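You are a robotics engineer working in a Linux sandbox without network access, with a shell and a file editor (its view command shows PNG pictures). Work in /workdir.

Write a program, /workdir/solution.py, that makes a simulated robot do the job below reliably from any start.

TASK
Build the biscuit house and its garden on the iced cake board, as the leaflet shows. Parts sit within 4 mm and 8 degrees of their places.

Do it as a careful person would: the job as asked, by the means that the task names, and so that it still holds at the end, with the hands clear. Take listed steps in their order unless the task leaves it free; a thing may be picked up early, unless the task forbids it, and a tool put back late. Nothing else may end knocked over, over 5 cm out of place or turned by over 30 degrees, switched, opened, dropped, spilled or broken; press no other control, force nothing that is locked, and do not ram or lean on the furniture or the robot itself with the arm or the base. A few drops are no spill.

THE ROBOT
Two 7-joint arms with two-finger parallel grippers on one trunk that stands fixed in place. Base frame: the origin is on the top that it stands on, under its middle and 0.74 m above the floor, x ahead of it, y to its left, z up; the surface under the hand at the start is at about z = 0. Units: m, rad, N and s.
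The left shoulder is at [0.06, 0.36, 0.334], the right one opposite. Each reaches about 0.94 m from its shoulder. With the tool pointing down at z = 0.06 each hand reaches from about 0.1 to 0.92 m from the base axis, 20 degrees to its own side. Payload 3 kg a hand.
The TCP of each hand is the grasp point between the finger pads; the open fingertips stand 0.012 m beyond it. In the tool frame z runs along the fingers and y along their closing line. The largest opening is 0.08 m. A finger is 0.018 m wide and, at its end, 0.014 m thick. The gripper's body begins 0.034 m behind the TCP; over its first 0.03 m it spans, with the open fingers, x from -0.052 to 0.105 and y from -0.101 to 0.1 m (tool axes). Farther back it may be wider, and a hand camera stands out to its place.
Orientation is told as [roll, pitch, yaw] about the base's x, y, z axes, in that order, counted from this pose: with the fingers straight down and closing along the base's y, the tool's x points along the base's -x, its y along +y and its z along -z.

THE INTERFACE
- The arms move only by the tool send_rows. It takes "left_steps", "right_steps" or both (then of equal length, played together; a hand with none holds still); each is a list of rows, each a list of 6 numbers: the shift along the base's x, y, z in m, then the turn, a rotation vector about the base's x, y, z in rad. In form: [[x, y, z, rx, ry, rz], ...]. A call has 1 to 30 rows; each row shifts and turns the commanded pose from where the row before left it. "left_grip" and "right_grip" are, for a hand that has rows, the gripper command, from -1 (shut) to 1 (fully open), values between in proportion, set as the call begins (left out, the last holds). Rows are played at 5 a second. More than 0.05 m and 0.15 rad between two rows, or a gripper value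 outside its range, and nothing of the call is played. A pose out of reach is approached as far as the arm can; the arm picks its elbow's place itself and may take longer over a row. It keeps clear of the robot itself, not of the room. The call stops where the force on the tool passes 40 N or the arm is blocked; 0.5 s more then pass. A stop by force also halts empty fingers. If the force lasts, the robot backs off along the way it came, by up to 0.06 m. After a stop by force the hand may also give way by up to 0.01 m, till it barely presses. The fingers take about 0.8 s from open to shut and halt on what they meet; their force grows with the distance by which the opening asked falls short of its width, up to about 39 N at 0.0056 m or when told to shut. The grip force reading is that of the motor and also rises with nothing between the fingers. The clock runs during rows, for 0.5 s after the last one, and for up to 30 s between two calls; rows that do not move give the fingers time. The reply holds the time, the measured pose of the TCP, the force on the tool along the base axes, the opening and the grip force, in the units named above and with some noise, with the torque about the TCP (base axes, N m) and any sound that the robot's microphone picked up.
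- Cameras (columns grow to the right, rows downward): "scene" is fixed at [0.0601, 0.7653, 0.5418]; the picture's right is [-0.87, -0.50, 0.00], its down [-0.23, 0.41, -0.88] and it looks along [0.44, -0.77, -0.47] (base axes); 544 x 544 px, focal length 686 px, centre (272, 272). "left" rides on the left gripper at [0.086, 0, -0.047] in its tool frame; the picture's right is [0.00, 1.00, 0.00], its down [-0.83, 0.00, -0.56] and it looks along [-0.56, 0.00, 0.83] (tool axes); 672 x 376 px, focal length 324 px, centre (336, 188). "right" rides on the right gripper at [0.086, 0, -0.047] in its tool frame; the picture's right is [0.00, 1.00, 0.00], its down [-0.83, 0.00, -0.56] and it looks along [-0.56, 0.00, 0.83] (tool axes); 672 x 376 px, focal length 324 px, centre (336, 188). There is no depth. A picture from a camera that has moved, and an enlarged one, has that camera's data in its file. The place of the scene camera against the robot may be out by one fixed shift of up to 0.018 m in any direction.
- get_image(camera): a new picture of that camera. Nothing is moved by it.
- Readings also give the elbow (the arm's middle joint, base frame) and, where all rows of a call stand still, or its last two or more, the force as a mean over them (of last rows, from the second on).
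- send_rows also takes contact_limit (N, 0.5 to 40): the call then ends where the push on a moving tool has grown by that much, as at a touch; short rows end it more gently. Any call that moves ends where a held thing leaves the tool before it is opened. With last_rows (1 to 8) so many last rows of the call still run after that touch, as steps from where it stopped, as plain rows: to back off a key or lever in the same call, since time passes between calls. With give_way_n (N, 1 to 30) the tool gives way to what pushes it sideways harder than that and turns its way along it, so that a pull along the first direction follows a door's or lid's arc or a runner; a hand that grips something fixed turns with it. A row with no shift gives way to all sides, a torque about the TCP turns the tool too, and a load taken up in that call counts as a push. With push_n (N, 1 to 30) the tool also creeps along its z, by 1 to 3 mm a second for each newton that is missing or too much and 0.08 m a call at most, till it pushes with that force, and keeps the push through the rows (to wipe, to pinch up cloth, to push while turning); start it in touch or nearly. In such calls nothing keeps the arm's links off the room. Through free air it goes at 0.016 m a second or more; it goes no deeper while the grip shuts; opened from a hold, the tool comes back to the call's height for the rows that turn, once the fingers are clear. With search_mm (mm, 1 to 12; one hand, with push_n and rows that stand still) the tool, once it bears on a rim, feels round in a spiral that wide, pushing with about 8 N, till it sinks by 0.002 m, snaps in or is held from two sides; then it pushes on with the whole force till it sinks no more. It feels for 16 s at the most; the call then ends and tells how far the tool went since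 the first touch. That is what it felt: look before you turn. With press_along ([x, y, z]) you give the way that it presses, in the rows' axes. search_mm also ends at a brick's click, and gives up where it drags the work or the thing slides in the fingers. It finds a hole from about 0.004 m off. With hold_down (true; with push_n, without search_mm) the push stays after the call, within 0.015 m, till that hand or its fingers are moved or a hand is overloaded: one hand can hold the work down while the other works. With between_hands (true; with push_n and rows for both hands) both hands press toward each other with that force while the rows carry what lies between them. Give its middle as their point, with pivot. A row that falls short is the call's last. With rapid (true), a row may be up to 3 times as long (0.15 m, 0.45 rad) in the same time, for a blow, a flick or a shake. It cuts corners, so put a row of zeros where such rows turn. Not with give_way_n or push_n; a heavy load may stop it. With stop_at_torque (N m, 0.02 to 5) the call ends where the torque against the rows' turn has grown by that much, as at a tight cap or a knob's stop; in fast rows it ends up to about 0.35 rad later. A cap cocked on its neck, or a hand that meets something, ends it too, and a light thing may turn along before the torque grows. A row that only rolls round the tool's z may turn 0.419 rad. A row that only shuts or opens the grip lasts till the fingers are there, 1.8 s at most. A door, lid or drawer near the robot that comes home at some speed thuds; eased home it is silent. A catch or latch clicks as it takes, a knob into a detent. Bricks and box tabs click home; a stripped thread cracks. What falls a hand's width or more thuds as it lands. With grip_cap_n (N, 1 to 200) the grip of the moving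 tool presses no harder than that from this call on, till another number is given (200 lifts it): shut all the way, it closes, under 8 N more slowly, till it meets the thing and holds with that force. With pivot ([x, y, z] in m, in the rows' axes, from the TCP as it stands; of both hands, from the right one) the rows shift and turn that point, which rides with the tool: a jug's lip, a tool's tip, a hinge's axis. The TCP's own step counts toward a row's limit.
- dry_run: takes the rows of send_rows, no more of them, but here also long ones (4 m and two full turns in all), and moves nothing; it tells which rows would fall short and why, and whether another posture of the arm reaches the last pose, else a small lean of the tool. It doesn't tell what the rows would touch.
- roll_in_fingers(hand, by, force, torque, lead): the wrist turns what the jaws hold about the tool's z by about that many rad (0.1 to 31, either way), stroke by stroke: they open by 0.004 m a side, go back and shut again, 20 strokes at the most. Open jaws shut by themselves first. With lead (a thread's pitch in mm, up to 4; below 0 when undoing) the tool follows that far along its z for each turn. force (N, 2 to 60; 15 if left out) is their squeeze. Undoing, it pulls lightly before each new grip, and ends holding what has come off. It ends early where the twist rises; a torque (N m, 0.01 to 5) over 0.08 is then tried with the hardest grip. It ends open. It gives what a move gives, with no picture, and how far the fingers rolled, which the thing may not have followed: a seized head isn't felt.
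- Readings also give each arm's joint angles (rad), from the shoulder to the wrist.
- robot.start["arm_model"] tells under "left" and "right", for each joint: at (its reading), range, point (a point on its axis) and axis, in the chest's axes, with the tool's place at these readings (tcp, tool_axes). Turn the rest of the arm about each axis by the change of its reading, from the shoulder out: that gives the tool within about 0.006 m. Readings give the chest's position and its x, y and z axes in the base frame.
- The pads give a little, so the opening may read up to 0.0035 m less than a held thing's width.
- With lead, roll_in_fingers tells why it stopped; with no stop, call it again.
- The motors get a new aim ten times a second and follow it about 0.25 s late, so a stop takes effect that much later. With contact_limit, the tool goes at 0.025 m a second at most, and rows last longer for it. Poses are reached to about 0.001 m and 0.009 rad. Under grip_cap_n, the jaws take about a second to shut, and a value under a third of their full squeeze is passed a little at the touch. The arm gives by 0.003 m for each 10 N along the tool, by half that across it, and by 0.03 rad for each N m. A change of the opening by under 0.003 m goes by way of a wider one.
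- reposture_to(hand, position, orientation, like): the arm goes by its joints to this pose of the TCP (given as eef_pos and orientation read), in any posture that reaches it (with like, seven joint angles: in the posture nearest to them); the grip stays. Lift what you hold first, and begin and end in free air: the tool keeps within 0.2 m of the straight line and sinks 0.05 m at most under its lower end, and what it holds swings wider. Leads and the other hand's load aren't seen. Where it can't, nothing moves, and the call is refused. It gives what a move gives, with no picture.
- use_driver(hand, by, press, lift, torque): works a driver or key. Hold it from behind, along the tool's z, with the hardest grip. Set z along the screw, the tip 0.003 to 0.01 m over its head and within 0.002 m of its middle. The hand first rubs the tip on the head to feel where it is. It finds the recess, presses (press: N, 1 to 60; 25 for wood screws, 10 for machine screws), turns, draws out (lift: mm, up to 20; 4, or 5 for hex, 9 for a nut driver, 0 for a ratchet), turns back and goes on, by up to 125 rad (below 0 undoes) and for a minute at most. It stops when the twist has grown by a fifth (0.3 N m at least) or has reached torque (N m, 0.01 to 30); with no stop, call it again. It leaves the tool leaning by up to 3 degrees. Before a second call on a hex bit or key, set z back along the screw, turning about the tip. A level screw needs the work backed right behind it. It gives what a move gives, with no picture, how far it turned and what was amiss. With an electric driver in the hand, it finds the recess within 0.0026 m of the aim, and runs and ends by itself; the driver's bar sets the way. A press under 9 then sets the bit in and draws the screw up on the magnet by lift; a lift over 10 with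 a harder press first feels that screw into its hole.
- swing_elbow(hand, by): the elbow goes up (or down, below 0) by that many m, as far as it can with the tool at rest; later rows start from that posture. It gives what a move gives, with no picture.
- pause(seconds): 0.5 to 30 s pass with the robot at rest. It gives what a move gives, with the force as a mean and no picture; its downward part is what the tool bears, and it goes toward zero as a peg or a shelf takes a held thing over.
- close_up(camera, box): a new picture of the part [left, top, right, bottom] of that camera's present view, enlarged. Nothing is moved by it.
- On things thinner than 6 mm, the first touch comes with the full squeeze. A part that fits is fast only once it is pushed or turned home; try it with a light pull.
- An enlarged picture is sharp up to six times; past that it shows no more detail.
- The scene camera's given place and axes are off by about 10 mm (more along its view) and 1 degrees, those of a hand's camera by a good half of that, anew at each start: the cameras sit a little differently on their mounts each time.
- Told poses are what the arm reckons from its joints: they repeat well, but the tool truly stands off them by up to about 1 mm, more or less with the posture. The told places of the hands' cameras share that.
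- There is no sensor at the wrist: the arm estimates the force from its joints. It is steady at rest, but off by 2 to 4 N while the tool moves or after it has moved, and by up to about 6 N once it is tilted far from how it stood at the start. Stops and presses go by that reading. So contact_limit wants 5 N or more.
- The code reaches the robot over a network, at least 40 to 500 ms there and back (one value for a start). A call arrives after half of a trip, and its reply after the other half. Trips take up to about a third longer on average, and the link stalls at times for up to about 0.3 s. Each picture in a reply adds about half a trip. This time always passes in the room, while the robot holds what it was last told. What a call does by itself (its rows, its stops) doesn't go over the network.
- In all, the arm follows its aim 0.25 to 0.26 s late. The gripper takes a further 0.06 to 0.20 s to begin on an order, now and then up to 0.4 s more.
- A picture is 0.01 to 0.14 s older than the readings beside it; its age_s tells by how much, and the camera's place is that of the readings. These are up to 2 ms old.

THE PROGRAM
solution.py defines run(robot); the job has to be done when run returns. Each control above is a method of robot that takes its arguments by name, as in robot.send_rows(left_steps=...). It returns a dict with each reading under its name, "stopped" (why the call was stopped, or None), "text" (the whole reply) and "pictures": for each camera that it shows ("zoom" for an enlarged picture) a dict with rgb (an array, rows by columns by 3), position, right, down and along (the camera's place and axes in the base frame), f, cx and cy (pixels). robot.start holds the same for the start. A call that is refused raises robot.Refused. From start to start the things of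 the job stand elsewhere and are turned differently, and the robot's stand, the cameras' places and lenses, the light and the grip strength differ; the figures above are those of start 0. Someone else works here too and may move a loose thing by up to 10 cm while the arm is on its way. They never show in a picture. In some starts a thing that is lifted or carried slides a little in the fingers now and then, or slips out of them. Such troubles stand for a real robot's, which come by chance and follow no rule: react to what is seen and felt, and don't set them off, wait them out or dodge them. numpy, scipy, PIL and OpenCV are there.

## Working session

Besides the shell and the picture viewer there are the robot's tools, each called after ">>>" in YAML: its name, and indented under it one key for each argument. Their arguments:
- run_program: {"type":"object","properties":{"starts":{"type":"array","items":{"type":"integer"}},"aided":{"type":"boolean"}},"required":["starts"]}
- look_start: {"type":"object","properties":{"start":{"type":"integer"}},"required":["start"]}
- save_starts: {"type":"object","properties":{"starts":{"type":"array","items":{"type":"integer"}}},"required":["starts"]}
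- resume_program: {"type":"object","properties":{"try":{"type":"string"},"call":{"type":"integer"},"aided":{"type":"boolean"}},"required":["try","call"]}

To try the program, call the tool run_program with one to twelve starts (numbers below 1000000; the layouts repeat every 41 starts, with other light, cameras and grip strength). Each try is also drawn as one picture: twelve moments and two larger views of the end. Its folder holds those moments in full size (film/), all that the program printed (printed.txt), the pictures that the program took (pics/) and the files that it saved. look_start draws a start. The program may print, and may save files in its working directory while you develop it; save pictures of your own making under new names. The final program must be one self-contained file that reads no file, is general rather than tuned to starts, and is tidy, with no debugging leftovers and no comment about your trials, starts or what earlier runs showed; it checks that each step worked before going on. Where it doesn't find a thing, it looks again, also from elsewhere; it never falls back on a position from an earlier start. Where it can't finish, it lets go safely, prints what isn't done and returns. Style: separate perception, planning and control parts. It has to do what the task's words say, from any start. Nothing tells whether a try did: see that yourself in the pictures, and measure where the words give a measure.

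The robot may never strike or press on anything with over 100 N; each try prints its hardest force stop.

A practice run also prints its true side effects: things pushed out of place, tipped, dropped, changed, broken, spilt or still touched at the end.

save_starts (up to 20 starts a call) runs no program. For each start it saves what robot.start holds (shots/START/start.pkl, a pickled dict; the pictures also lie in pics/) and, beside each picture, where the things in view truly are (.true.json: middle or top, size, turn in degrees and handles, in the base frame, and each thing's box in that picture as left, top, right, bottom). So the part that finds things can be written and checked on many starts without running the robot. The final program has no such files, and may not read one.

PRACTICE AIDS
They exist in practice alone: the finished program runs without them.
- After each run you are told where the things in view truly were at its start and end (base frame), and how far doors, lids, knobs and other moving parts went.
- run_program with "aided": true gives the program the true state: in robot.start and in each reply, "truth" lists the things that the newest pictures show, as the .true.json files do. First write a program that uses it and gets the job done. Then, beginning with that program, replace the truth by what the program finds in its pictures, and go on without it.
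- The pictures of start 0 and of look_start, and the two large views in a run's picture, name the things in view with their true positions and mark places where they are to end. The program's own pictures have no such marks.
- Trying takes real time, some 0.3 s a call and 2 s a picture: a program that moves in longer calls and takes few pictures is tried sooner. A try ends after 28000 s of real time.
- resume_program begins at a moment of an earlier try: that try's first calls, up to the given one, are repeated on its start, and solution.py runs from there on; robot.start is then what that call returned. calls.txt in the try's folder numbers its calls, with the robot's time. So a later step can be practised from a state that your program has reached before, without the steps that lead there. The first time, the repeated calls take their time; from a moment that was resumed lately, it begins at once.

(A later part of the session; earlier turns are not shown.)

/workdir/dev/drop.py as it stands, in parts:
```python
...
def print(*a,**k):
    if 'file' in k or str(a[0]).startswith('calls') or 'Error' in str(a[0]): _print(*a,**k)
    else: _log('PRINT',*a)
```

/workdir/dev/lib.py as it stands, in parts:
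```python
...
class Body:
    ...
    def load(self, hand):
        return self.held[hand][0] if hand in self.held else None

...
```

```bash
cd /workdir; cat build.py; python build.py final; wc solution.py; awk 'length>120' solution.py | wc -l; grep -n "truth\|open(\|print(" solution.py; cat src/60_task.py
```

```text
"""python build.py [dev|final]: joins src/ into solution.py (and lib.py for offline tests)."""
import glob,sys
code=''.join(open(f).read() for f in sorted(glob.glob('/workdir/src/[0-8]*.py'))).rstrip()+'\n'
open('/workdir/dev/lib.py','w').write(code)
if len(sys.argv)>1:
    if sys.argv[1]!='final': code+='\n\n'+open('/workdir/dev/logger.py').read()+''.join('\n'+open(f).read() for f in sys.argv[2:])
    open('/workdir/solution.py','w').write(code)
  2204  13889 113497 solution.py
23
2172:                    print(f"At the {places[0].kind.name}: {setback}.")
2202:            print(f"Stopped: {trouble}.")
2204:    print(f"Not in its place: {', '.join(missing)}." if missing else "The house and its garden are built.")
# ======================================================================================
# Control: the job
# ======================================================================================

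TRIES = 12  # for each place
NUDGES = [(0, 0), (0, 1.2), (0, -1.2), (1.5, 0), (-1.5, 0)]  # mm along and across a part that does not go in at once
# How far a part may be from its place: as a rule, as the task allows, and to count as being there at all.
WELL, ALLOWED, ROUGHLY = (2.8 * MM, 5 * DEGREE), (4 * MM, 8 * DEGREE), (20 * MM, 35 * DEGREE)

# Views as (bearing, dip) in degrees: of the board for the left camera (the right one mirrors them),
# and of points round the board (mm) that together take in the whole work area.
BOARD_VIEWS = [(0, 85), (-45, 70), (-90, 40), (-150, 55), (0, 40), (60, 55)]
SURVEY = [((0, 290), [(-90, 70), (0, 55), (-45, 55), (60, 70)]),
          ((-190, 40), [(-150, 70), (-90, 70)]),
          ((-190, -170), [(-120, 55), (90, 70), (180, 70)]),
          ((40, -320), [(-90, 70), (0, 55), (-45, 55), (60, 70)])]
INSPECTION = [((10, 40), [(-90, 45), (0, 40)]), ((0, -50), [(0, 70), (80, 45)])]


def heading(bearing, dip):
    """The wish to look in a certain direction."""
    direction = turn(Z * bearing * DEGREE) @ turn(Y * dip * DEGREE) @ X
    return lambda along: 4 * angle(along, direction) ** 2


def new_side(part, views):
    """The wish to see a part across the lines of sight of some views, and a plate's face if they do not show it."""
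    lines = np.reshape([unit(part.middle - view.eye) for view in views], (-1, 3))
    face = part.pose[:3, 1] * part.kind.is_plate

    def wish(along):
        edge_on = 1 - np.abs(lines @ face).max(initial=abs(along @ face))
        return 2 * ((lines @ along) ** 2).max(initial=0) + 5 * edge_on ** 2 + (along[2] + 0.5) ** 2

    return wish


class Builder:
    """Does the job step by step, and checks each step by sight and by touch."""

    def __init__(self, robot):
        self.body = Body(robot)
        self.world = None
        self.transfer = None  # the one under way
        self.busy = {}  # for a hand that is at work, the postures that its arm is about to pass through
        self.last_seen = None  # where a part went missing
        self.tries = Counter()  # for each place
        self.overview = None  # a view of the whole board as it is taken to lie

    # ---- Getting about ----------------------------------------------------------------

    def space(self, hand, *without, other_parked=True):
        body, other = self.body, OTHER[hand]
        postures = [PARKED if other_parked and other not in self.busy else body.posture(other), *self.busy.get(other, [])]
        other_arm = body.arms[other].balls(np.array(postures), body.on_tool(other))
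        return Space(self.world, body.arms[hand], other_arm, (body.load(hand), *without))

    def travel(self, hand, posture):
        """Bring an arm to a posture by a free route."""
        body = self.body
        if np.abs(body.posture(hand) - posture).max() < 0.02:
            return
        space, on_tool = self.space(hand, other_parked=False), body.on_tool(hand)
        for _ in range(3):
            route = space.route(body.posture(hand), posture, on_tool)
            if route and all(body.swing(hand, body.posture(hand), stop) for stop in route):
                return
        raise Setback(f"there is no free route for the {hand} arm")

    def is_parked(self, hand):
        return np.abs(self.body.posture(hand) - PARKED).max() < 0.15

    def park(self, hand):
        if hand not in self.busy and not self.is_parked(hand):
            self.travel(hand, PARKED)

    def look(self, points, wish, distance=0.3, hands=HANDS, focus=None):
        """A view of points from a free hand, from the direction that best meets a wish."""
        def option(hand):
            yield 0.3 * self.is_parked(hand)
            return (yield from self.space(hand).viewpoint(self.body.posture(hand), points, wish, distance))

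        choice = choose(option(hand) for hand in hands if hand not in self.busy)
        if choice is None:
            raise Setback("there is no place to look from")
        hand, posture = choice
        self.park(OTHER[hand])
        self.travel(hand, posture)
        return self.body.view(hand, focus)

    def come_to(self, hand, stance):
        self.busy = {side: [] for side in (hand, *self.body.held)}
        self.park(OTHER[hand])
        self.travel(hand, stance.postures[0])
        if not self.body.can_glide(hand, [stance.tool, shifted(stance.tool, stance.way_out)]):
            raise Setback(f"the {hand} arm cannot reach in from here")
        self.busy[hand] = list(stance.postures)

    # ---- Finding things ---------------------------------------------------------------

    def find_board(self):
        """Look down from high over the table till the board is seen, then learn it and the cameras exactly."""
        body = self.body
        for x, y in ((0.38, 0.03), (0.36, -0.1), (0.4, 0.2), (0.5, 0.05)):
            body.glide("left", pose((x, y, 0.36), turn(0.5 * Y) @ TOOL_DOWN))
            fit = see_board(body.view("left"), np.arange(0, 360, 4) * DEGREE)
            yaw = np.arctan2(fit.pose[1, 0], fit.pose[0, 0])
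            fit = see_board(body.view("left", apply(fit.pose, MARKS.vertices)), [yaw])
            if fit.good and fit.count > 100:
                break
        else:
            raise Setback("the cake board is not to be seen")
        self.world = World(levelled(fit.pose))
        marks, sightings = apply(self.world.board, MARKS.vertices), {}
        for hand, side in zip(HANDS, (1, -1)):
            for bearing, dip in BOARD_VIEWS:
                view = self.look(marks, heading(side * bearing, dip), 0.26, [hand], marks)
                fit = see_board(view, [yaw])
                if fit.good:
                    sightings[view] = fit.pose
            if sum(view.lens is body.lenses[hand] for view in sightings) < 2:
                raise Setback(f"the {hand} camera does not make out the board")
        self.world = World(calibrate(sightings))
        return list(sightings)

    def survey(self, spots):
        return [self.look(apply(self.world.board, np.array([(x, y, 0)]) * MM), heading(*way))
                for (x, y), ways in spots for way in ways]

    def explore(self):
        views = self.find_board() + self.survey(SURVEY)
        self.world = World(recalibrate(views, self.world.board))
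        check_slots(views, self.world)
        take_stock(views, self.world)
        self.overview = self.look(self.world.sheet, heading(0, 85), 0.36, ["left"])

    def follow_board(self):
        """See whether the board has slid on its tray, and if so, where things are now."""
        self.park("right")
        self.travel("left", self.overview.posture)
        view = self.body.view("left")
        if (motion := board_motion(self.overview, view, self.world)) is not None:
            self.overview = view
            self.world.slide_board(motion, self.transfer and self.transfer.part)
            self.review(self.survey(INSPECTION))

    def review(self, views):
        """Measure again, or count as missing, each part that the views do not show as it was."""
        for part in [part for part in self.world.parts if seems_moved(part, views, self.world)]:
            if not self.measure(part, []):
                self.world.parts.remove(part)
                self.last_seen = part.middle

    def seek(self):
        """Look for the missing parts: round where one was last seen, then everywhere."""
        world, views = self.world, []
        if self.last_seen is not None:
            below, first = apply(inverse(world.board), self.last_seen)[:2] / MM, RANDOM.uniform(0, 90)
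            views = self.survey([(below, [(first + bearing, 65) for bearing in range(0, 360, 90)])])
            take_stock(views, world)
        if world.missing():
            aslant = RANDOM.uniform(-40, 40)
            views += self.survey([(at, [(bearing + aslant, dip) for bearing, dip in ways]) for at, ways in SURVEY + INSPECTION])
            take_stock(views, world)
        self.review(views)

    def measure(self, part, views):
        """Bring a part's pose up to date, adding views from other sides till it is certain; tells whether it is there."""
        hand = next((hand for hand in HANDS if self.body.load(hand) is part), None)
        for count in range(2, 5):
            try:
                while len(views) < count:
                    views = views + [self.look(part.points, new_side(part, views), 0.23, focus=part.points)]
            except Setback:
                if not views or hand and hand not in self.body.held:
                    raise
            if hand:
                leeway = leeway_in_hand(part, self.body.tool(hand))
                fit = track(part.kind, part.pose, leeway, views, self.world.cloud(part))
            else:
                fit = refit(part, views, self.world)
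            if fit.certain or len(views) < count:
                break
        if fit.good:
            part.pose = part.kind.like(fit.pose, part.pose)
        return fit.good

    def confirm(self, part, views):
        if not self.measure(part, views):
            raise Setback(f"the {part.kind.name} is not where it was", part)

    # ---- Taking and setting down ------------------------------------------------------

    def take(self, transfer):
        body, hand, part, stance = self.body, transfer.hand, transfer.part, transfer.taking
        planned, lifted = part.pose, shifted(stance.tool, stance.way_out)
        body.set_fingers(hand, stance.opening)
        self.come_to(hand, stance)
        view = body.view(hand, part.points)
        fit = fit_outline(part.kind, part.pose, slack((2, 2, 0.7), 0.5), [view], self.world.cloud(part))
        if not (fit.good and part.is_at(fit.pose, WELL)):
            self.confirm(part, [view])
            if not part.is_at(planned, WELL):
                raise Setback("it is not quite where it was")
        if not self.grasp(transfer):
            self.confirm(part, [body.view(hand, part.points)])
            raise Setback("the fingers did not get round it")
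        body.glide(hand, lifted, GENTLE)
        if not body.is_at(hand, lifted, 10 * MM):
            body.feel(hand, stance.tool, 3)
            self.withdraw(hand, stance.opening, stance.way_in)
            raise Setback("it could not be lifted")

    def grasp(self, transfer):
        """Reach in and shut the fingers; tells whether they hold the part, and comes back out if not."""
        body, hand, stance = self.body, transfer.hand, transfer.taking
        self.world.tried.append(stance.tool)
        arrived = body.feel(hand, stance.tool, 1) or body.is_at(hand, stance.tool, 3.5 * MM)
        if arrived:
            body.set_fingers(hand, 0, transfer.part.kind.squeeze)
        if arrived and abs(body.opening(hand) - transfer.grip.width) < 3 * MM + 0.05 * transfer.grip.width:
            body.held[hand] = transfer.part, replace(transfer.grip, tool=inverse(stance.goal) @ body.tool(hand))
        else:
            self.withdraw(hand, stance.opening, shifted(stance.tool, stance.way_in)[:3, 3] - body.tool(hand)[:3, 3])
        return hand in body.held

    def withdraw(self, hand, opening, way):
        self.body.held.pop(hand, None)
        self.body.set_fingers(hand, opening)
        self.body.glide(hand, shifted(self.body.tool(hand), way), GENTLE)

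    def choose_setting(self, transfer):
        """The stance in which to set the held part in its place, or else to put it aside, or None."""
        space, (part, grip) = self.space(transfer.hand), self.body.held[transfer.hand]
        space.leniency = 1.5 * MM  # no grip turns out quite as planned
        stance = transfer.place and choose([space.setting(part.kind, grip, transfer.place.pose)])
        for suits in (transfer.suits, anyhow):
            stance = stance or choose([space.aside(part.kind, grip, suits)])
        return stance

    def aim(self, hand, stance):
        """Carry a part to a stance and see how it sits in the fingers; gives the tool pose that makes up for that."""
        body, (part, grip) = self.body, self.body.held[hand]
        target = stance.tool @ inverse(grip.tool)
        self.come_to(hand, stance)
        self.measure(part, [body.view(hand, part.points)])
        grip.tool = inverse(part.pose) @ body.tool(hand)
        tool = part.kind.like(target, part.pose) @ grip.tool
        change = difference(stance.tool, tool)
        if length(change[:3]) > 4 * MM or length(change[3:]) > 6 * DEGREE:
            raise Setback("it has slid in the fingers")
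        return tool

    def hand_over(self, transfer):
        """Pass the held part to the other hand; gives the stance in which that sets it down, or None."""
        body, giver, taker, part = self.body, transfer.hand, OTHER[transfer.hand], transfer.part
        self.busy = {}
        meeting = handover(self.space(giver), self.space(taker, part), *body.held[giver], transfer.place)
        if not meeting:
            return None
        giving, takeover = meeting
        body.glide(giver, self.aim(giver, giving), GENTLE)
        body.set_fingers(taker, takeover.taking.opening)
        self.come_to(taker, takeover.taking)
        if not self.grasp(takeover):
            raise Setback("the other hand did not get hold of it")
        self.transfer = takeover
        self.withdraw(giver, giving.opening, giving.way_out)
        del self.busy[giver]
        return self.choose_setting(takeover)

    def set_down(self, hand, stance):
        body, (part, grip) = self.body, self.body.held[hand]
        tool = self.aim(hand, stance)
        if not self.seat(hand, tool, part.kind.like(stance.goal, part.pose) @ grip.tool):
            body.glide(hand, shifted(tool, stance.way_in), GENTLE)
            for other in list(self.world.parts):
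                if other is not part and lies_over(part, other):
                    self.confirm(other, [])
            raise Setback("it met something on the way down")
        self.withdraw(hand, stance.opening, stance.way_out)
        part.pose = stance.goal
        self.confirm(part, [body.view(side, part.points) for side in HANDS])

    def seat(self, hand, tool, deepest):
        """Lower a held part till the hand is at tool, or touches down near deepest; if it is hindered, try beside it."""
        body, part = self.body, self.body.load(hand)
        height = (part.kind.sinks + 6) * MM
        for nudge in np.array(NUDGES) * MM @ part.pose[:3, :2].T * (1, 1, 0):
            body.glide(hand, shifted(tool, nudge + height * Z), GENTLE)
            arrived = body.feel(hand, shifted(tool, nudge), 3 if part.kind in RAILS or part.kind.is_round else 1)
            if arrived or (body.tool(hand) - deepest)[2, 3] < 3.5 * MM:
                return True
            height = (body.tool(hand) - tool)[2, 3] + 5 * MM
        return False

    def let_go(self, hand):
        """Lower what a hand holds onto a free spot, till it touches, and leave it there."""
        body, (part, grip) = self.body, self.body.held[hand]
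        stance = choose([self.space(hand).laying(part.kind, grip, anyhow)])
        if stance:
            self.come_to(hand, stance)
        height = (part.skin[:, 2] - self.world.floor(part.skin)).min()
        body.glide(hand, shifted(body.tool(hand), -height * Z), CREEP, TOUCH)
        self.withdraw(hand, min(grip.width + GAPE, WIDEST), 0.08 * Z)

    # ---- The leaflet's steps ----------------------------------------------------------

    def sitting(self, place, within):
        """The part that sits at a place, or None."""
        return next((part for part in self.world.parts if part.kind is place.kind and part.is_at(place.pose, within)
                     and part not in map(self.body.load, HANDS)), None)

    def spare(self):
        """The parts that sit at no place."""
        used = [self.sitting(place, ROUGHLY) for place in self.world.places]
        return [part for part in self.world.parts if part not in used]

    def built_on(self, place):
        """The last of the parts that were set on top of a place, or None."""
        later = [other for step in self.world.steps[::-1] for other in step
                 if place not in step and self.world.places.index(other) > self.world.places.index(place)]
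        for other in later:
            if (part := self.sitting(other, ROUGHLY)) and lies_over(other, place):
                return self.built_on(other) or part
        return None

    def is_filled(self, place):
        lenient = self.tries[place] > 3 or self.built_on(place)
        return self.sitting(place, ALLOWED if lenient else WELL)

    def open_places(self):
        """The places still to fill in the first step that is not done."""
        steps = ([place for place in step if not self.is_filled(place)] for step in self.world.steps)
        return next(filter(None, steps), [])

    def plan(self, place):
        """The next transfer that serves to fill a place."""
        def spaces(*without):
            return [self.space(hand, *without) for hand in HANDS]

        there, spare = self.sitting(place, ROUGHLY), self.spare()
        parts = [there] if there else [part for part in spare if part.kind is place.kind]
        obstacle = self.built_on(place) or next((part for part in spare if lies_over(part, place)), None)
        parts = [obstacle] if obstacle else parts
        for part in parts:
            if part in spare and not part.stands:
                self.confirm(part, [])
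        if obstacle and obstacle.kind is not place.kind:
            return plan_removal(spaces(obstacle), obstacle, place)
        transfer = plan_transfer({part: spaces(part) for part in parts}, place)
        if transfer or not parts:
            return transfer
        part = parts[0]
        crowd = sorted((other for other in spare if other is not part), key=partial(crowding, part, place), reverse=True)
        for count, other in enumerate(crowd[:4], 1):
            if plan_transfer({part: spaces(part, *crowd[:count])}, place):
                transfer = plan_removal(spaces(other), other, part)
                break
        return transfer or not part.stands and plan_removal(spaces(part), part)

    def advance(self, places):
        """Make one try at filling one of the places."""
        self.busy = {hand: [] for hand in self.body.held}
        if self.busy and self.transfer.place not in places:
            self.transfer.place = None
        place = self.busy and self.transfer.place or min(places, key=self.tries.__getitem__)
        self.tries[place] += 1
        if not self.busy:
            self.follow_board()
            if self.world.missing():
                self.seek()
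            self.transfer = self.plan(place)
            if not self.transfer:
                raise Setback(f"no {place.kind.name} can be brought to its place")
            self.take(self.transfer)
        stance = self.choose_setting(self.transfer) or self.hand_over(self.transfer)
        if not stance:
            self.let_go(self.transfer.hand)
            raise Setback("it could not be set on its foot as it was held", self.transfer.part)
        self.set_down(self.transfer.hand, stance)

    def build(self):
        self.explore()
        for _ in range(3):
            while (places := self.open_places()) and max(self.tries[place] for place in places) < TRIES:
                try:
                    self.advance(places)
                except Setback as setback:
                    print(f"At the {places[0].kind.name}: {setback}.")
                    if setback.lost:
                        self.world.parts.remove(setback.lost)
                        self.last_seen = setback.lost.middle
            if places:
                raise Setback("too many tries have failed")
            self.busy = {}
            self.review(self.survey(INSPECTION))
            if not self.open_places():
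                return

    def stand_back(self):
        for hand in list(self.body.held):
            self.let_go(hand)
        self.busy = {}
        for hand in HANDS if self.world else ():
            self.park(hand)

    def not_done(self):
        if self.world is None:
            return [kind.name for kind, _ in PLACES]
        return [place.kind.name for place in self.world.places if not self.sitting(place, ALLOWED)]


def run(robot):
    builder = Builder(robot)
    for stage in (builder.build, builder.stand_back):
        try:
            stage()
        except (Setback, robot.Refused) as trouble:
            print(f"Stopped: {trouble}.")
    missing = builder.not_done()
    print(f"Not in its place: {', '.join(missing)}." if missing else "The house and its garden are built.")
```

>>> run_program:
  starts: [100,101,102,103,104,105]
  aided: false

```text
start 100: the program ran to its end; ended at 1306 s after 642 calls; force stops 0; side effects: none; picture: runs/030_start100/film.png
truly, at the start (base frame, m): biscuit wall middle [0.24, 0.285, 0.039], turned -90.0 degrees; biscuit roof middle [0.332, 0.285, 0.045], turned -90.0 degrees; biscuit gable middle [0.424, 0.285, 0.06], turned -90.0 degrees; biscuit fence middle [0.36, -0.24, 0.027], turned -90.0 degrees; short tree half middle [0.415, -0.24, 0.034], turned -90.0 degrees; tall tree half middle [0.47, -0.24, 0.048], turned -90.0 degrees; biscuit wall middle [0.286, 0.285, 0.039], turned -90.0 degrees; biscuit roof middle [0.378, 0.285, 0.045], turned -90.0 degrees; biscuit gable middle [0.47, 0.285, 0.06], turned -90.0 degrees; biscuit fence middle [0.36, -0.345, 0.027], turned -90.0 degrees; short tree half middle [0.415, -0.345, 0.034], turned -90.0 degrees; tall tree half middle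 [0.47, -0.345, 0.048], turned -90.0 degrees; biscuit door middle [0.305, -0.24, 0.032], turned -90.0 degrees; biscuit chimney middle [0.555, -0.202, 0.021], turned 81.0 degrees; yellow gumdrop middle [0.193, -0.394, 0.01], turned 8.0 degrees; purple gumdrop middle [0.566, -0.313, 0.01], turned -44.0 degrees
truly, at the end (base frame, m): biscuit wall middle [0.391, 0.095, 0.052], turned -180.0 degrees; biscuit roof middle [0.389, 0.025, 0.101], turned 0.0 degrees; biscuit gable middle [0.434, 0.055, 0.073], turned 90.0 degrees; biscuit fence middle [0.257, 0.11, 0.04], turned -90.0 degrees; short tree half middle [0.422, -0.07, 0.047], turned 89.0 degrees; tall tree half middle [0.349, -0.12, 0.061], turned -180.0 degrees; biscuit wall middle [0.391, 0.015, 0.052], turned -180.0 degrees; biscuit roof middle [0.389, 0.085, 0.101], turned -180.0 degrees; biscuit gable middle [0.346, 0.055, 0.073], turned -90.0 degrees; biscuit fence middle [0.257, 0.0, 0.04], turned 90.0 degrees; short tree half middle [0.349, -0.121, 0.047], turned -89.0 degrees; tall tree half middle [0.423, -0.069, 0.061], turned -1.0 degrees; biscuit door middle [0.326, 0.055, 0.045], turned 89.0 degrees; biscuit chimney middle [0.391, 0.055, 0.137], turned 90.0 degrees; yellow gumdrop middle [0.32, -0.046, 0.033], turned -175.0 degrees; purple gumdrop middle [0.271, -0.083, 0.033], turned 37.0 degrees
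The house and its garden are built.

start 101: the program ran to its end; ended at 1440 s after 654 calls; force stops 0; side effects: none; picture: runs/030_start101/film.png
truly, at the start (base frame, m): biscuit wall middle [0.24, 0.085, 0.039], turned -90.0 degrees; biscuit roof middle [0.332, 0.085, 0.045], turned -90.0 degrees; biscuit gable middle [0.424, 0.085, 0.06], turned -90.0 degrees; biscuit fence middle [0.36, -0.44, 0.027], turned -90.0 degrees; short tree half middle [0.415, -0.44, 0.034], turned -90.0 degrees; tall tree half middle [0.47, -0.44, 0.048], turned -90.0 degrees; biscuit wall middle [0.286, 0.085, 0.039], turned -90.0 degrees; biscuit roof middle [0.378, 0.085, 0.045], turned -90.0 degrees; biscuit gable middle [0.47, 0.085, 0.06], turned -90.0 degrees; biscuit fence middle [0.36, -0.545, 0.027], turned -90.0 degrees; short tree half middle [0.415, -0.545, 0.034], turned -90.0 degrees; tall tree half middle [0.47, -0.545, 0.048], turned -90.0 degrees; biscuit chimney middle [0.151, -0.268, 0.021], turned 93.0 degrees; biscuit house leaflet middle [0.625, 0.004, 0.133], turned -89.0 degrees; blue bottle middle [0.85, -0.33, 0.434], turned 90.0 degrees; iced cake board middle [0.355, -0.204, 0.021], turned -90.0 degrees
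truly, at the end (base frame, m): biscuit wall middle [0.39, -0.185, 0.052], turned -179.0 degrees; biscuit roof middle [0.39, -0.114, 0.101], turned -180.0 degrees; biscuit gable middle [0.346, -0.145, 0.073], turned -90.0 degrees; biscuit fence middle [0.257, -0.091, 0.04], turned -89.0 degrees; short tree half middle [0.423, -0.27, 0.047], turned -90.0 degrees; tall tree half middle [0.423, -0.27, 0.061], turned -179.0 degrees; biscuit wall middle [0.39, -0.105, 0.052], turned -180.0 degrees; biscuit roof middle [0.389, -0.175, 0.102], turned 0.0 degrees; biscuit gable middle [0.434, -0.144, 0.073], turned -89.0 degrees; biscuit fence middle [0.256, -0.2, 0.04], turned 90.0 degrees; short tree half middle [0.35, -0.321, 0.047], turned -90.0 degrees; tall tree half middle [0.35, -0.321, 0.061], turned 179.0 degrees; biscuit door middle [0.325, -0.145, 0.045], turned 90.0 degrees; biscuit chimney middle [0.392, -0.145, 0.138], turned -90.0 degrees; yellow gumdrop middle [0.32, -0.245, 0.033], turned -133.0 degrees; purple gumdrop middle [0.271, -0.283, 0.033], turned 71.0 degrees
At the roof: the fingers did not get round it.
The house and its garden are built.

start 102: the program ran to its end; ended at 1441 s after 712 calls; force stops 0; side effects: none; picture: runs/030_start102/film.png
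truly, at the start (base frame, m): biscuit wall middle [0.24, 0.285, 0.039], turned -90.0 degrees; biscuit roof middle [0.332, 0.285, 0.045], turned -90.0 degrees; biscuit gable middle [0.424, 0.285, 0.06], turned -90.0 degrees; biscuit fence middle [0.36, -0.24, 0.027], turned -90.0 degrees; short tree half middle [0.415, -0.24, 0.034], turned -90.0 degrees; tall tree half middle [0.47, -0.24, 0.048], turned -90.0 degrees; biscuit wall middle [0.286, 0.285, 0.039], turned -90.0 degrees; biscuit roof middle [0.378, 0.285, 0.045], turned -90.0 degrees; biscuit gable middle [0.47, 0.285, 0.06], turned -90.0 degrees; biscuit fence middle [0.36, -0.345, 0.027], turned -90.0 degrees; short tree half middle [0.415, -0.345, 0.034], turned -90.0 degrees; tall tree half middle [0.47, -0.345, 0.048], turned -90.0 degrees; biscuit door middle [0.305, -0.24, 0.032], turned -90.0 degrees; biscuit chimney middle [0.533, -0.158, 0.021], turned 110.0 degrees; yellow gumdrop middle [0.295, -0.287, 0.02], turned 92.0 degrees; purple gumdrop middle [0.181, -0.277, 0.01], turned -127.0 degrees
truly, at the end (base frame, m): biscuit wall middle [0.389, 0.095, 0.052], turned -180.0 degrees; biscuit roof middle [0.389, 0.025, 0.102], turned -1.0 degrees; biscuit gable middle [0.434, 0.055, 0.073], turned 90.0 degrees; biscuit fence middle [0.257, 0.11, 0.04], turned -90.0 degrees; short tree half middle [0.422, -0.071, 0.047], turned 90.0 degrees; tall tree half middle [0.349, -0.12, 0.061], turned 0.0 degrees; biscuit wall middle [0.389, 0.015, 0.052], turned 180.0 degrees; biscuit roof middle [0.389, 0.085, 0.101], turned -1.0 degrees; biscuit gable middle [0.345, 0.055, 0.073], turned -90.0 degrees; biscuit fence middle [0.257, 0.001, 0.04], turned 90.0 degrees; short tree half middle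 [0.35, -0.12, 0.047], turned -89.0 degrees; tall tree half middle [0.423, -0.07, 0.061], turned 0.0 degrees; biscuit door middle [0.325, 0.054, 0.045], turned 90.0 degrees; biscuit chimney middle [0.39, 0.055, 0.138], turned 89.0 degrees; yellow gumdrop middle [0.32, -0.044, 0.033], turned 31.0 degrees; purple gumdrop middle [0.27, -0.083, 0.033], turned -63.0 degrees
At the yellow gumdrop: the yellow gumdrop is not where it was.
The house and its garden are built.

start 103: the program ran to its end; ended at 1585 s after 750 calls; force stops 0; side effects: none; picture: runs/030_start103/film.png
truly, at the start (base frame, m): biscuit wall middle [0.24, 0.085, 0.039], turned -90.0 degrees; biscuit roof middle [0.332, 0.085, 0.045], turned -90.0 degrees; biscuit gable middle [0.424, 0.085, 0.06], turned -90.0 degrees; biscuit fence middle [0.36, -0.44, 0.027], turned -90.0 degrees; short tree half middle [0.415, -0.44, 0.034], turned -90.0 degrees; tall tree half middle [0.47, -0.44, 0.048], turned -90.0 degrees; biscuit wall middle [0.286, 0.085, 0.039], turned -90.0 degrees; biscuit roof middle [0.378, 0.085, 0.045], turned -90.0 degrees; biscuit gable middle [0.47, 0.085, 0.06], turned -90.0 degrees; biscuit fence middle [0.36, -0.545, 0.027], turned -90.0 degrees; short tree half middle [0.415, -0.545, 0.034], turned -90.0 degrees; tall tree half middle [0.47, -0.545, 0.048], turned -90.0 degrees; biscuit door middle [0.305, -0.44, 0.032], turned -90.0 degrees; biscuit chimney middle [0.183, -0.26, 0.021], turned 73.0 degrees; yellow gumdrop middle [0.521, -0.592, 0.01], turned 38.0 degrees; orange gumdrop middle [0.38, -0.638, 0.01], turned -130.0 degrees
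truly, at the end (base frame, m): biscuit wall middle [0.39, -0.186, 0.052], turned -180.0 degrees; biscuit roof middle [0.39, -0.114, 0.102], turned 180.0 degrees; biscuit gable middle [0.347, -0.145, 0.073], turned -90.0 degrees; biscuit fence middle [0.256, -0.09, 0.04], turned -90.0 degrees; short tree half middle [0.35, -0.32, 0.047], turned -89.0 degrees; tall tree half middle [0.423, -0.269, 0.061], turned -180.0 degrees; biscuit wall middle [0.39, -0.105, 0.052], turned 180.0 degrees; biscuit roof middle [0.39, -0.175, 0.102], turned 0.0 degrees; biscuit gable middle [0.433, -0.145, 0.073], turned -90.0 degrees; biscuit fence middle [0.258, -0.2, 0.04], turned 90.0 degrees; short tree half middle [0.424, -0.27, 0.047], turned 90.0 degrees; tall tree half middle [0.35, -0.32, 0.061], turned -180.0 degrees; biscuit door middle [0.326, -0.145, 0.045], turned 90.0 degrees; biscuit chimney middle [0.39, -0.145, 0.138], turned 90.0 degrees; yellow gumdrop middle [0.319, -0.245, 0.033], turned 118.0 degrees; purple gumdrop middle [0.27, -0.283, 0.033], turned 150.0 degrees
At the orange gumdrop: the orange gumdrop is not where it was.
The house and its garden are built.

start 104: the program ran to its end; ended at 1334 s after 644 calls; force stops 0; side effects: none; picture: runs/030_start104/film.png
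truly, at the start (base frame, m): biscuit wall middle [0.24, 0.285, 0.039], turned -90.0 degrees; biscuit roof middle [0.332, 0.285, 0.045], turned -90.0 degrees; biscuit gable middle [0.424, 0.285, 0.06], turned -90.0 degrees; biscuit fence middle [0.36, -0.24, 0.027], turned -90.0 degrees; short tree half middle [0.415, -0.24, 0.034], turned -90.0 degrees; tall tree half middle [0.47, -0.24, 0.048], turned -90.0 degrees; biscuit wall middle [0.286, 0.285, 0.039], turned -90.0 degrees; biscuit roof middle [0.378, 0.285, 0.045], turned -90.0 degrees; biscuit gable middle [0.47, 0.285, 0.06], turned -90.0 degrees; biscuit fence middle [0.36, -0.345, 0.027], turned -90.0 degrees; short tree half middle [0.415, -0.345, 0.034], turned -90.0 degrees; tall tree half middle [0.47, -0.345, 0.048], turned -90.0 degrees; biscuit door middle [0.305, -0.24, 0.032], turned -90.0 degrees; biscuit chimney middle [0.211, -0.363, 0.025], turned -12.0 degrees; yellow gumdrop middle [0.171, -0.294, 0.01], turned -125.0 degrees; purple gumdrop middle [0.55, -0.174, 0.01], turned -109.0 degrees
truly, at the end (base frame, m): biscuit wall middle [0.391, 0.095, 0.052], turned -179.0 degrees; biscuit roof middle [0.389, 0.025, 0.101], turned 1.0 degrees; biscuit gable middle [0.435, 0.056, 0.073], turned 90.0 degrees; biscuit fence middle [0.258, 0.11, 0.04], turned -90.0 degrees; short tree half middle [0.35, -0.119, 0.047], turned -90.0 degrees; tall tree half middle [0.349, -0.12, 0.061], turned 1.0 degrees; biscuit wall middle [0.39, 0.015, 0.052], turned -178.0 degrees; biscuit roof middle [0.39, 0.085, 0.101], turned -179.0 degrees; biscuit gable middle [0.347, 0.054, 0.073], turned -90.0 degrees; biscuit fence middle [0.256, 0.0, 0.04], turned 90.0 degrees; short tree half middle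 [0.423, -0.07, 0.047], turned -90.0 degrees; tall tree half middle [0.423, -0.071, 0.061], turned -180.0 degrees; biscuit door middle [0.326, 0.054, 0.045], turned 91.0 degrees; biscuit chimney middle [0.39, 0.055, 0.138], turned 91.0 degrees; yellow gumdrop middle [0.32, -0.046, 0.033], turned 21.0 degrees; purple gumdrop middle [0.269, -0.083, 0.033], turned 105.0 degrees
The house and its garden are built.

start 105: the program ran to its end; ended at 1421 s after 588 calls; force stops 0; side effects: none; picture: runs/030_start105/film.png
truly, at the start (base frame, m): biscuit wall middle [0.24, 0.285, 0.039], turned -90.0 degrees; biscuit roof middle [0.332, 0.285, 0.045], turned -90.0 degrees; biscuit gable middle [0.424, 0.285, 0.06], turned -90.0 degrees; biscuit fence middle [0.36, -0.24, 0.027], turned -90.0 degrees; short tree half middle [0.415, -0.24, 0.034], turned -90.0 degrees; tall tree half middle [0.47, -0.24, 0.048], turned -90.0 degrees; biscuit wall middle [0.286, 0.285, 0.039], turned -90.0 degrees; biscuit roof middle [0.378, 0.285, 0.045], turned -90.0 degrees; biscuit gable middle [0.47, 0.285, 0.06], turned -90.0 degrees; biscuit fence middle [0.36, -0.345, 0.027], turned -90.0 degrees; short tree half middle [0.415, -0.345, 0.034], turned -90.0 degrees; tall tree half middle [0.47, -0.345, 0.048], turned -90.0 degrees; biscuit door middle [0.305, -0.24, 0.032], turned -90.0 degrees; biscuit chimney middle [0.142, -0.226, 0.021], turned 89.0 degrees; yellow gumdrop middle [0.204, -0.128, 0.01], turned 32.0 degrees; purple gumdrop middle [0.153, 0.028, 0.01], turned 116.0 degrees
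truly, at the end (base frame, m): biscuit wall middle [0.39, 0.095, 0.052], turned 180.0 degrees; biscuit roof middle [0.39, 0.024, 0.102], turned 0.0 degrees; biscuit gable middle [0.434, 0.054, 0.073], turned 90.0 degrees; biscuit fence middle [0.256, 0.11, 0.04], turned -90.0 degrees; short tree half middle [0.423, -0.071, 0.047], turned -90.0 degrees; tall tree half middle [0.35, -0.12, 0.061], turned 180.0 degrees; biscuit wall middle [0.39, 0.015, 0.052], turned 180.0 degrees; biscuit roof middle [0.391, 0.085, 0.102], turned 0.0 degrees; biscuit gable middle [0.346, 0.055, 0.073], turned -90.0 degrees; biscuit fence middle [0.258, 0.0, 0.04], turned 90.0 degrees; short tree half middle [0.35, -0.12, 0.047], turned -91.0 degrees; tall tree half middle [0.423, -0.07, 0.061], turned 179.0 degrees; biscuit door middle [0.326, 0.054, 0.045], turned 90.0 degrees; biscuit chimney middle [0.389, 0.055, 0.138], turned 90.0 degrees; yellow gumdrop middle [0.321, -0.045, 0.033], turned 138.0 degrees; purple gumdrop middle [0.27, -0.084, 0.033], turned 126.0 degrees
The house and its garden are built.
```

```bash
cd /workdir; cat > dev/endv.py <<'E'
import sys,glob
from PIL import Image
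fs=[f for p in sys.argv[1:] for f in sorted(glob.glob('/workdir/runs/%s*/film.png'%p))]
ims=[Image.open(f) for f in fs]; print(fs,ims[0].size)
ims=[i.crop((0,600,i.size[0],i.size[1])) for i in ims]
w,h=ims[0].size
o=Image.new('RGB',(w*2,h*((len(ims)+1)//2)))
for k,i in enumerate(ims): o.paste(i,((k%2)*w,(k//2)*h))
o.thumbnail((2000,2000)); o.save('/tmp/a.png'); print(o.size)
E
python dev/endv.py 030; ls runs/030_start100 runs/030_start100/film; ls runs/030_start100/pics | tail -5
```

```text
['/workdir/runs/030_start100/film.png', '/workdir/runs/030_start101/film.png', '/workdir/runs/030_start102/film.png', '/workdir/runs/030_start103/film.png', '/workdir/runs/030_start104/film.png', '/workdir/runs/030_start105/film.png'] (1280, 1000)
(2000, 938)
runs/030_start100:
calls.txt
film
film.png
pics
printed.txt
solution.py

runs/030_start100/film:
00_0s.png
01_35s.png
02_84s.png
03_147s.png
04_209s.png
05_293s.png
06_458s.png
07_633s.png
08_788s.png
09_927s.png
10_1151s.png
11_1306s.png
696_zoom.png
698_zoom.json
698_zoom.png
700_zoom.json
700_zoom.png
```

View /tmp/a.png

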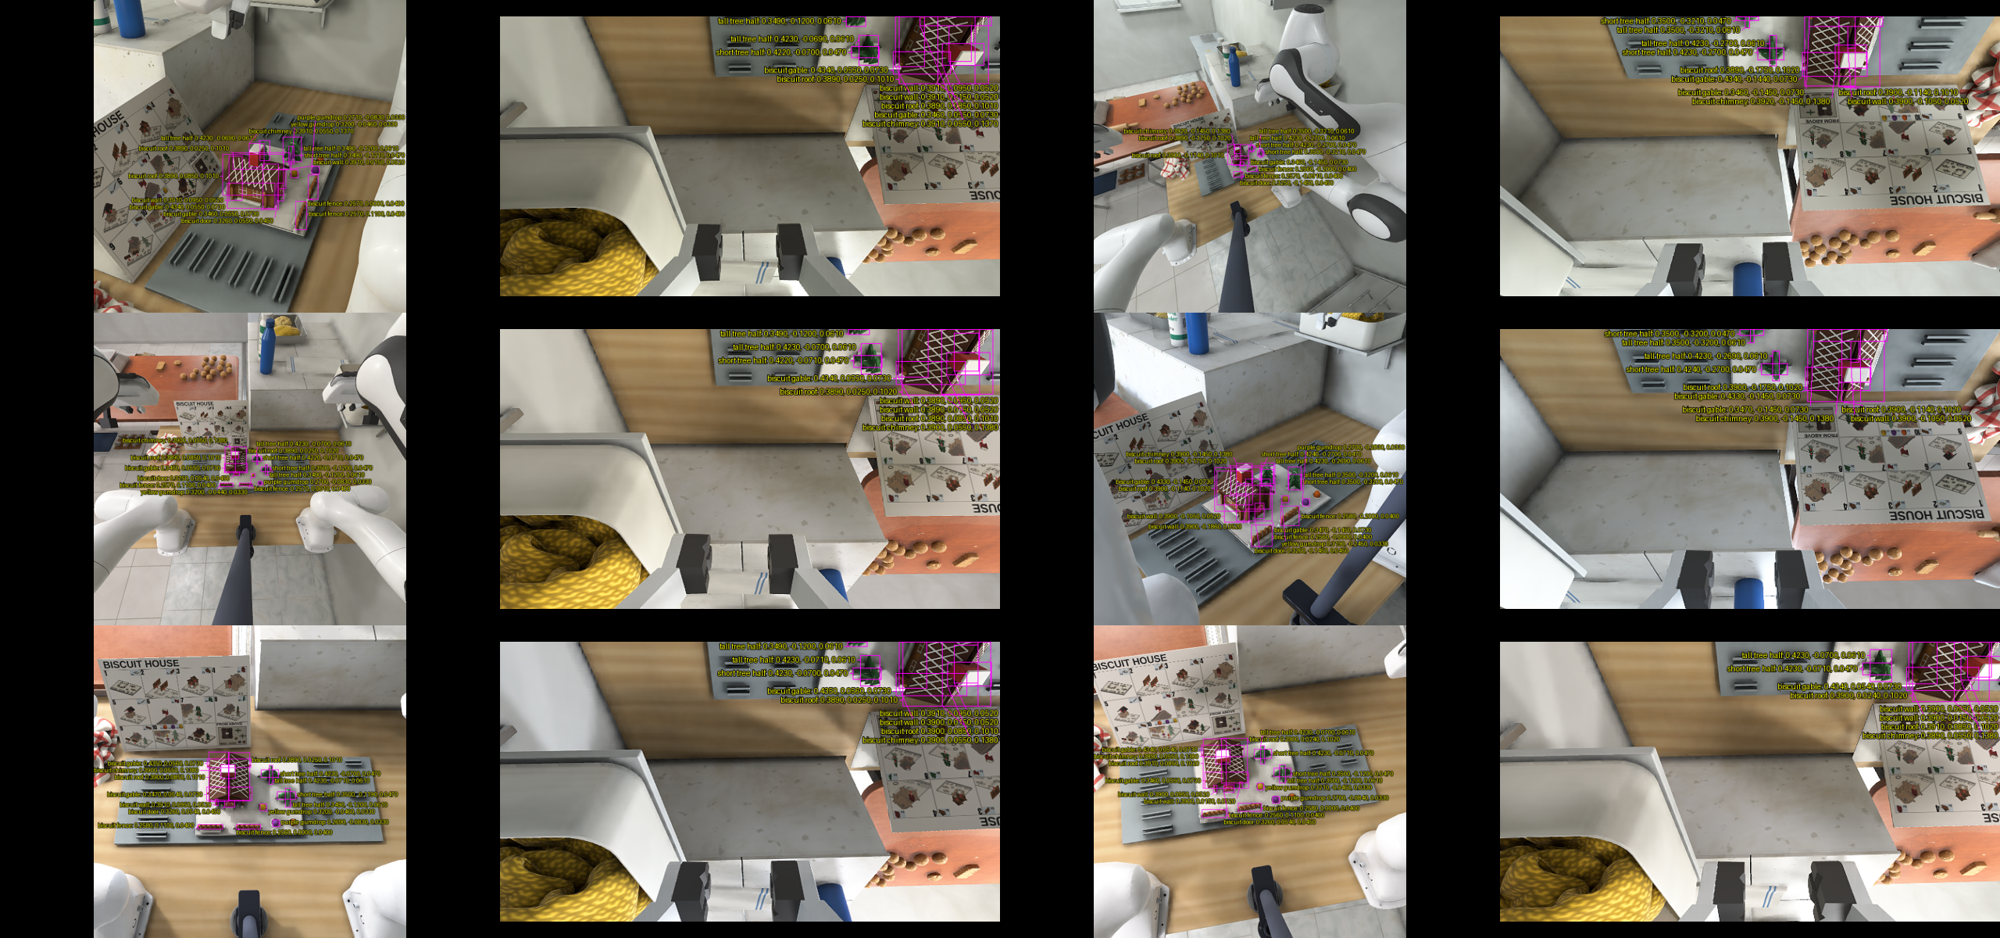

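```bash
cd /workdir; cat runs/030_start100/pics/700_zoom.json | head -c 600; echo; cat > dev/endv.py <<'E'
import sys,glob
from PIL import Image
ds=[f for p in sys.argv[1:] for f in sorted(glob.glob('/workdir/runs/%s*'%p))]
ims=[Image.open(sorted(glob.glob(d+'/pics/*_zoom.png'),key=lambda f:int(f.split('/')[-1].split('_')[0]))[-2]).rotate(180) for d in ds]
w,h=660,370
o=Image.new('RGB',(w*3,h*((len(ims)+2)//3)))
for k,i in enumerate(ims): o.paste(i.resize((w,h)),((k%3)*w,(k//3)*h))
o.save('/tmp/a.png'); print([d[-8:] for d in ds],o.size)
E
python dev/endv.py 030
```

```text
{"position": [0.5168, 0.1296, 0.2389], "right": [0.2554, -0.9669, -0.0012], "down": [-0.7921, -0.2099, 0.5731], "along": [-0.5544, -0.1455, -0.8194], "f": 482.7, "cx": 312.8, "cy": 202.4, "age_s": 0.025}
['start100', 'start101', 'start102', 'start103', 'start104', 'start105'] (1980, 740)
```

View /tmp/a.png

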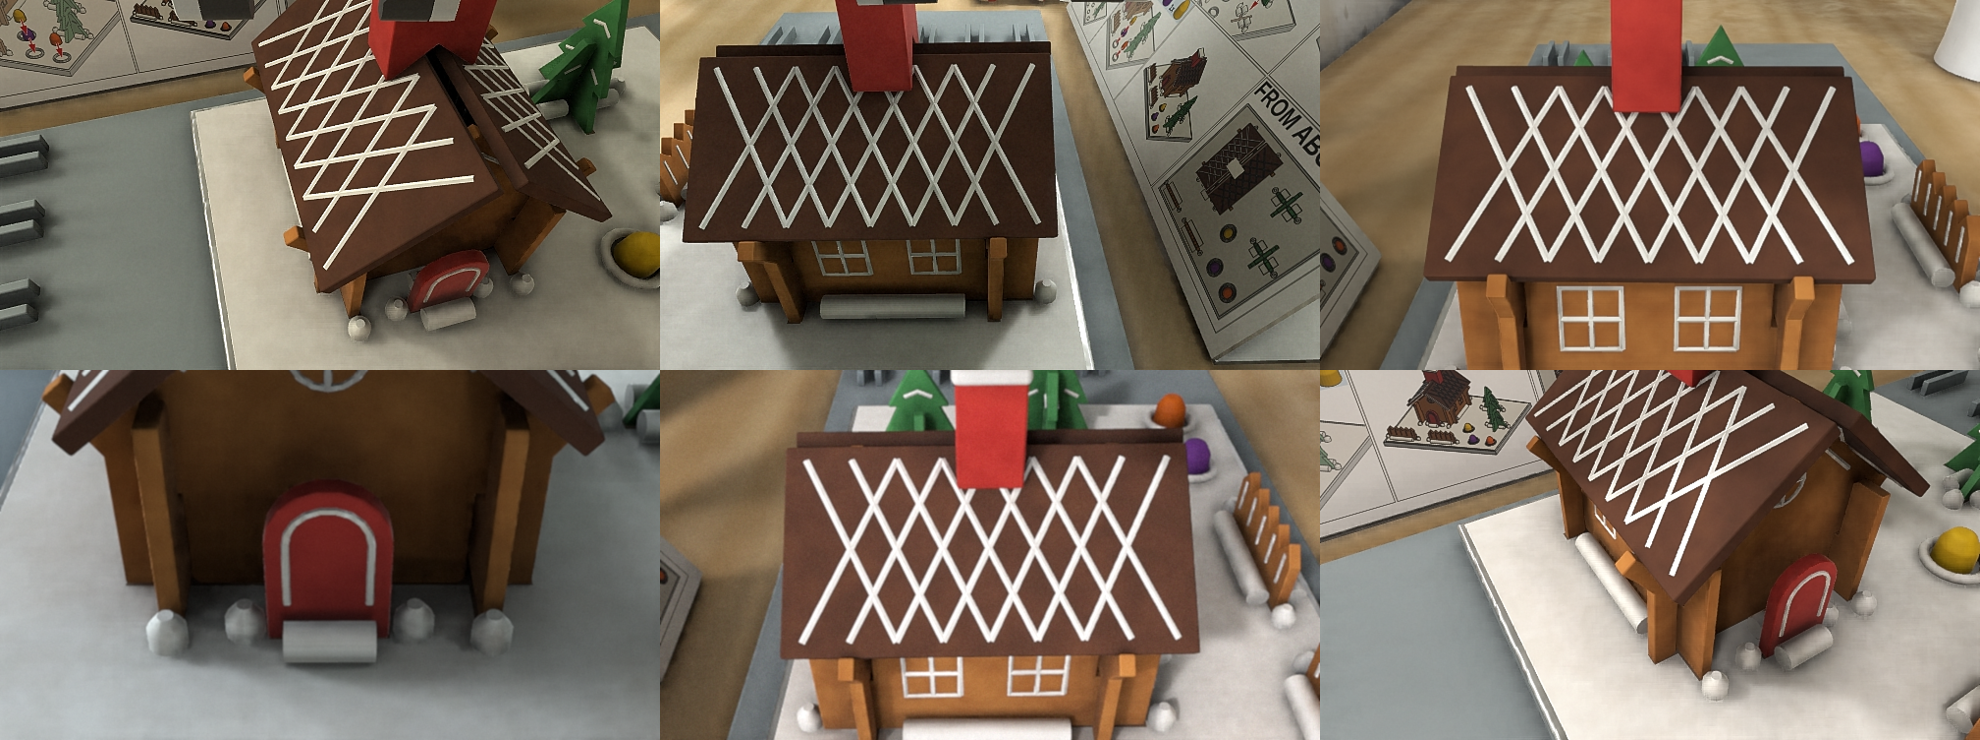

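```bash
cd /workdir; cat > dev/endv.py <<'E'
import sys,glob,json,numpy as np
from PIL import Image
ds=[f for p in sys.argv[1:] for f in sorted(glob.glob('/workdir/runs/%s*'%p))]
ims=[]
for d in ds:
    L=int(d.split('start')[1])%41
    off=np.array([-.05*(L==5),-.05 if L in(6,27) else -.1 if L in(5,9,13,16,30,31,33) else -.2 if L in (11,17,19,21,24,28,34) else 0,0])
    fs=sorted(glob.glob(d+'/pics/*_zoom.json'),key=lambda f:-int(f.split('/')[-1].split('_')[0]))
    for k,f in enumerate(fs):
        j=json.load(open(f)); im=Image.open(f[:-4]+'png'); ok=True
        for P in ([.27,-.135,.033],[.32,-.045,.033]):
            p=np.array(P)+off-j['position']; z=p@j['along']; u=j['cx']+j['f']*(p@j['right'])/z; v=j['cy']+j['f']*(p@j['down'])/z
            ok&=bool(z>0 and 20<u<im.size[0]-20 and 20<v<im.size[1]-20 and j['along'][2]<-.85)
        if ok: break
    print(d[-8:],f.split('/')[-1],k); ims.append(im.rotate(180))
w,h=660,370
o=Image.new('RGB',(w*3,h*((len(ims)+2)//3)))
for k,i in enumerate(ims): o.paste(i.resize((w,h)),((k%3)*w,(k//3)*h))
o.save('/tmp/a.png')
E
python dev/endv.py 030
```

```text
start100 046_zoom.json 104
start101 009_zoom.json 115
start102 037_zoom.json 111
start103 009_zoom.json 136
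start104 038_zoom.json 108
start105 612_zoom.json 6
```

View /tmp/a.png

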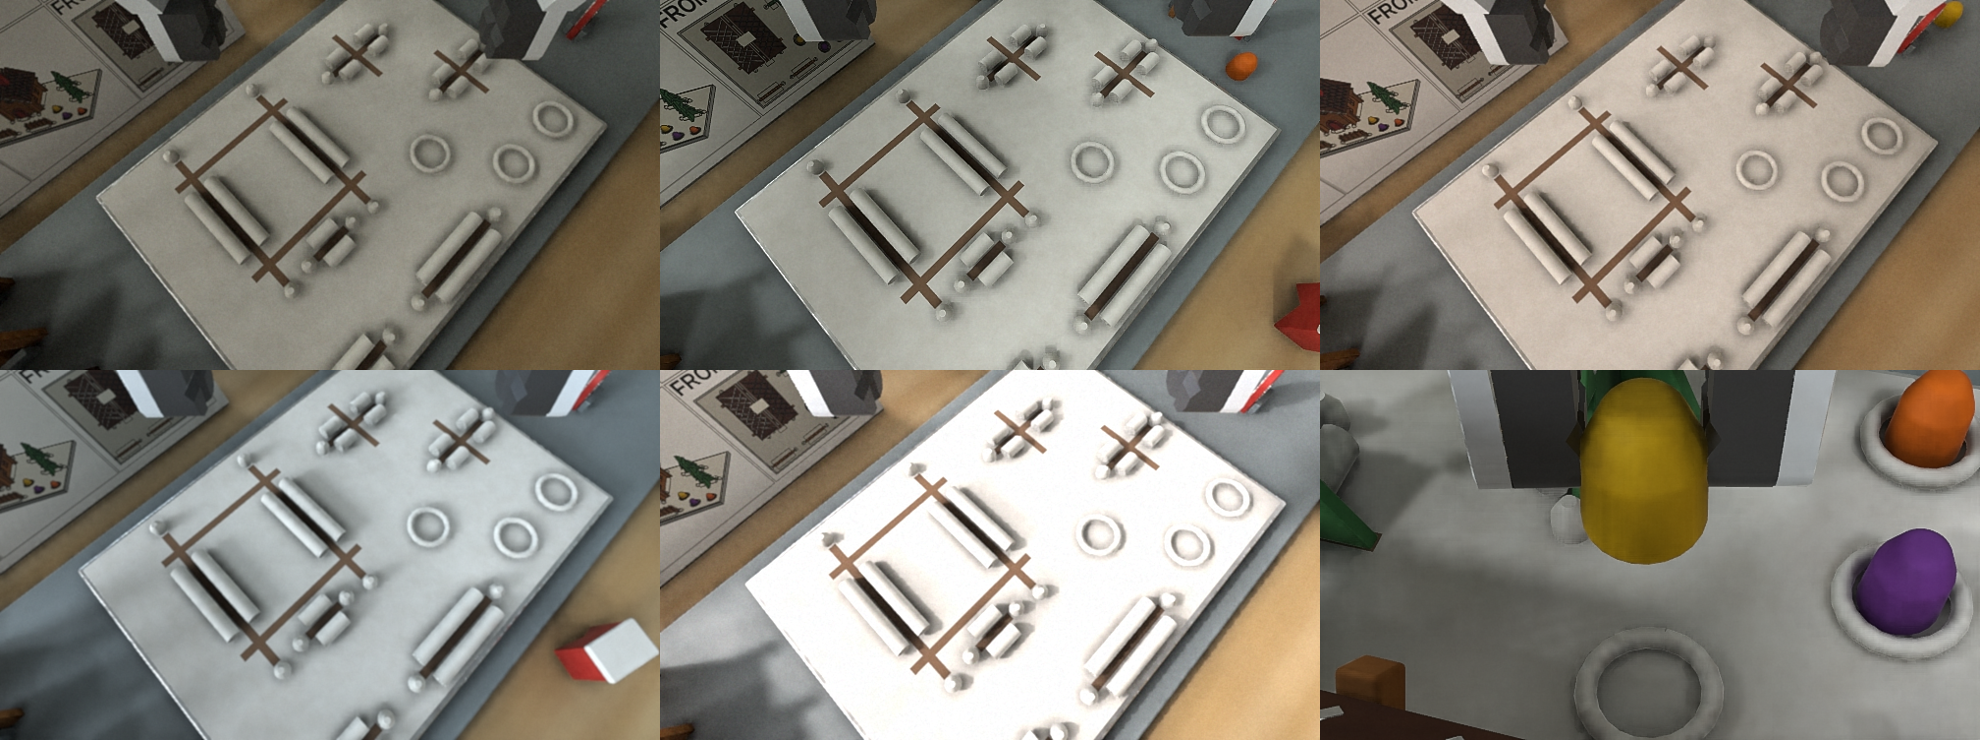

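```bash
cd /workdir; sed -i "s#'/pics/\*_zoom.json'#'/pics/*.json'#" dev/endv.py; python dev/endv.py 030
```

```text
start100 689_left.json 4
start101 676_left.json 9
start102 759_left.json 3
start103 795_left.json 3
start104 673_left.json 10
start105 631_left.json 4
```

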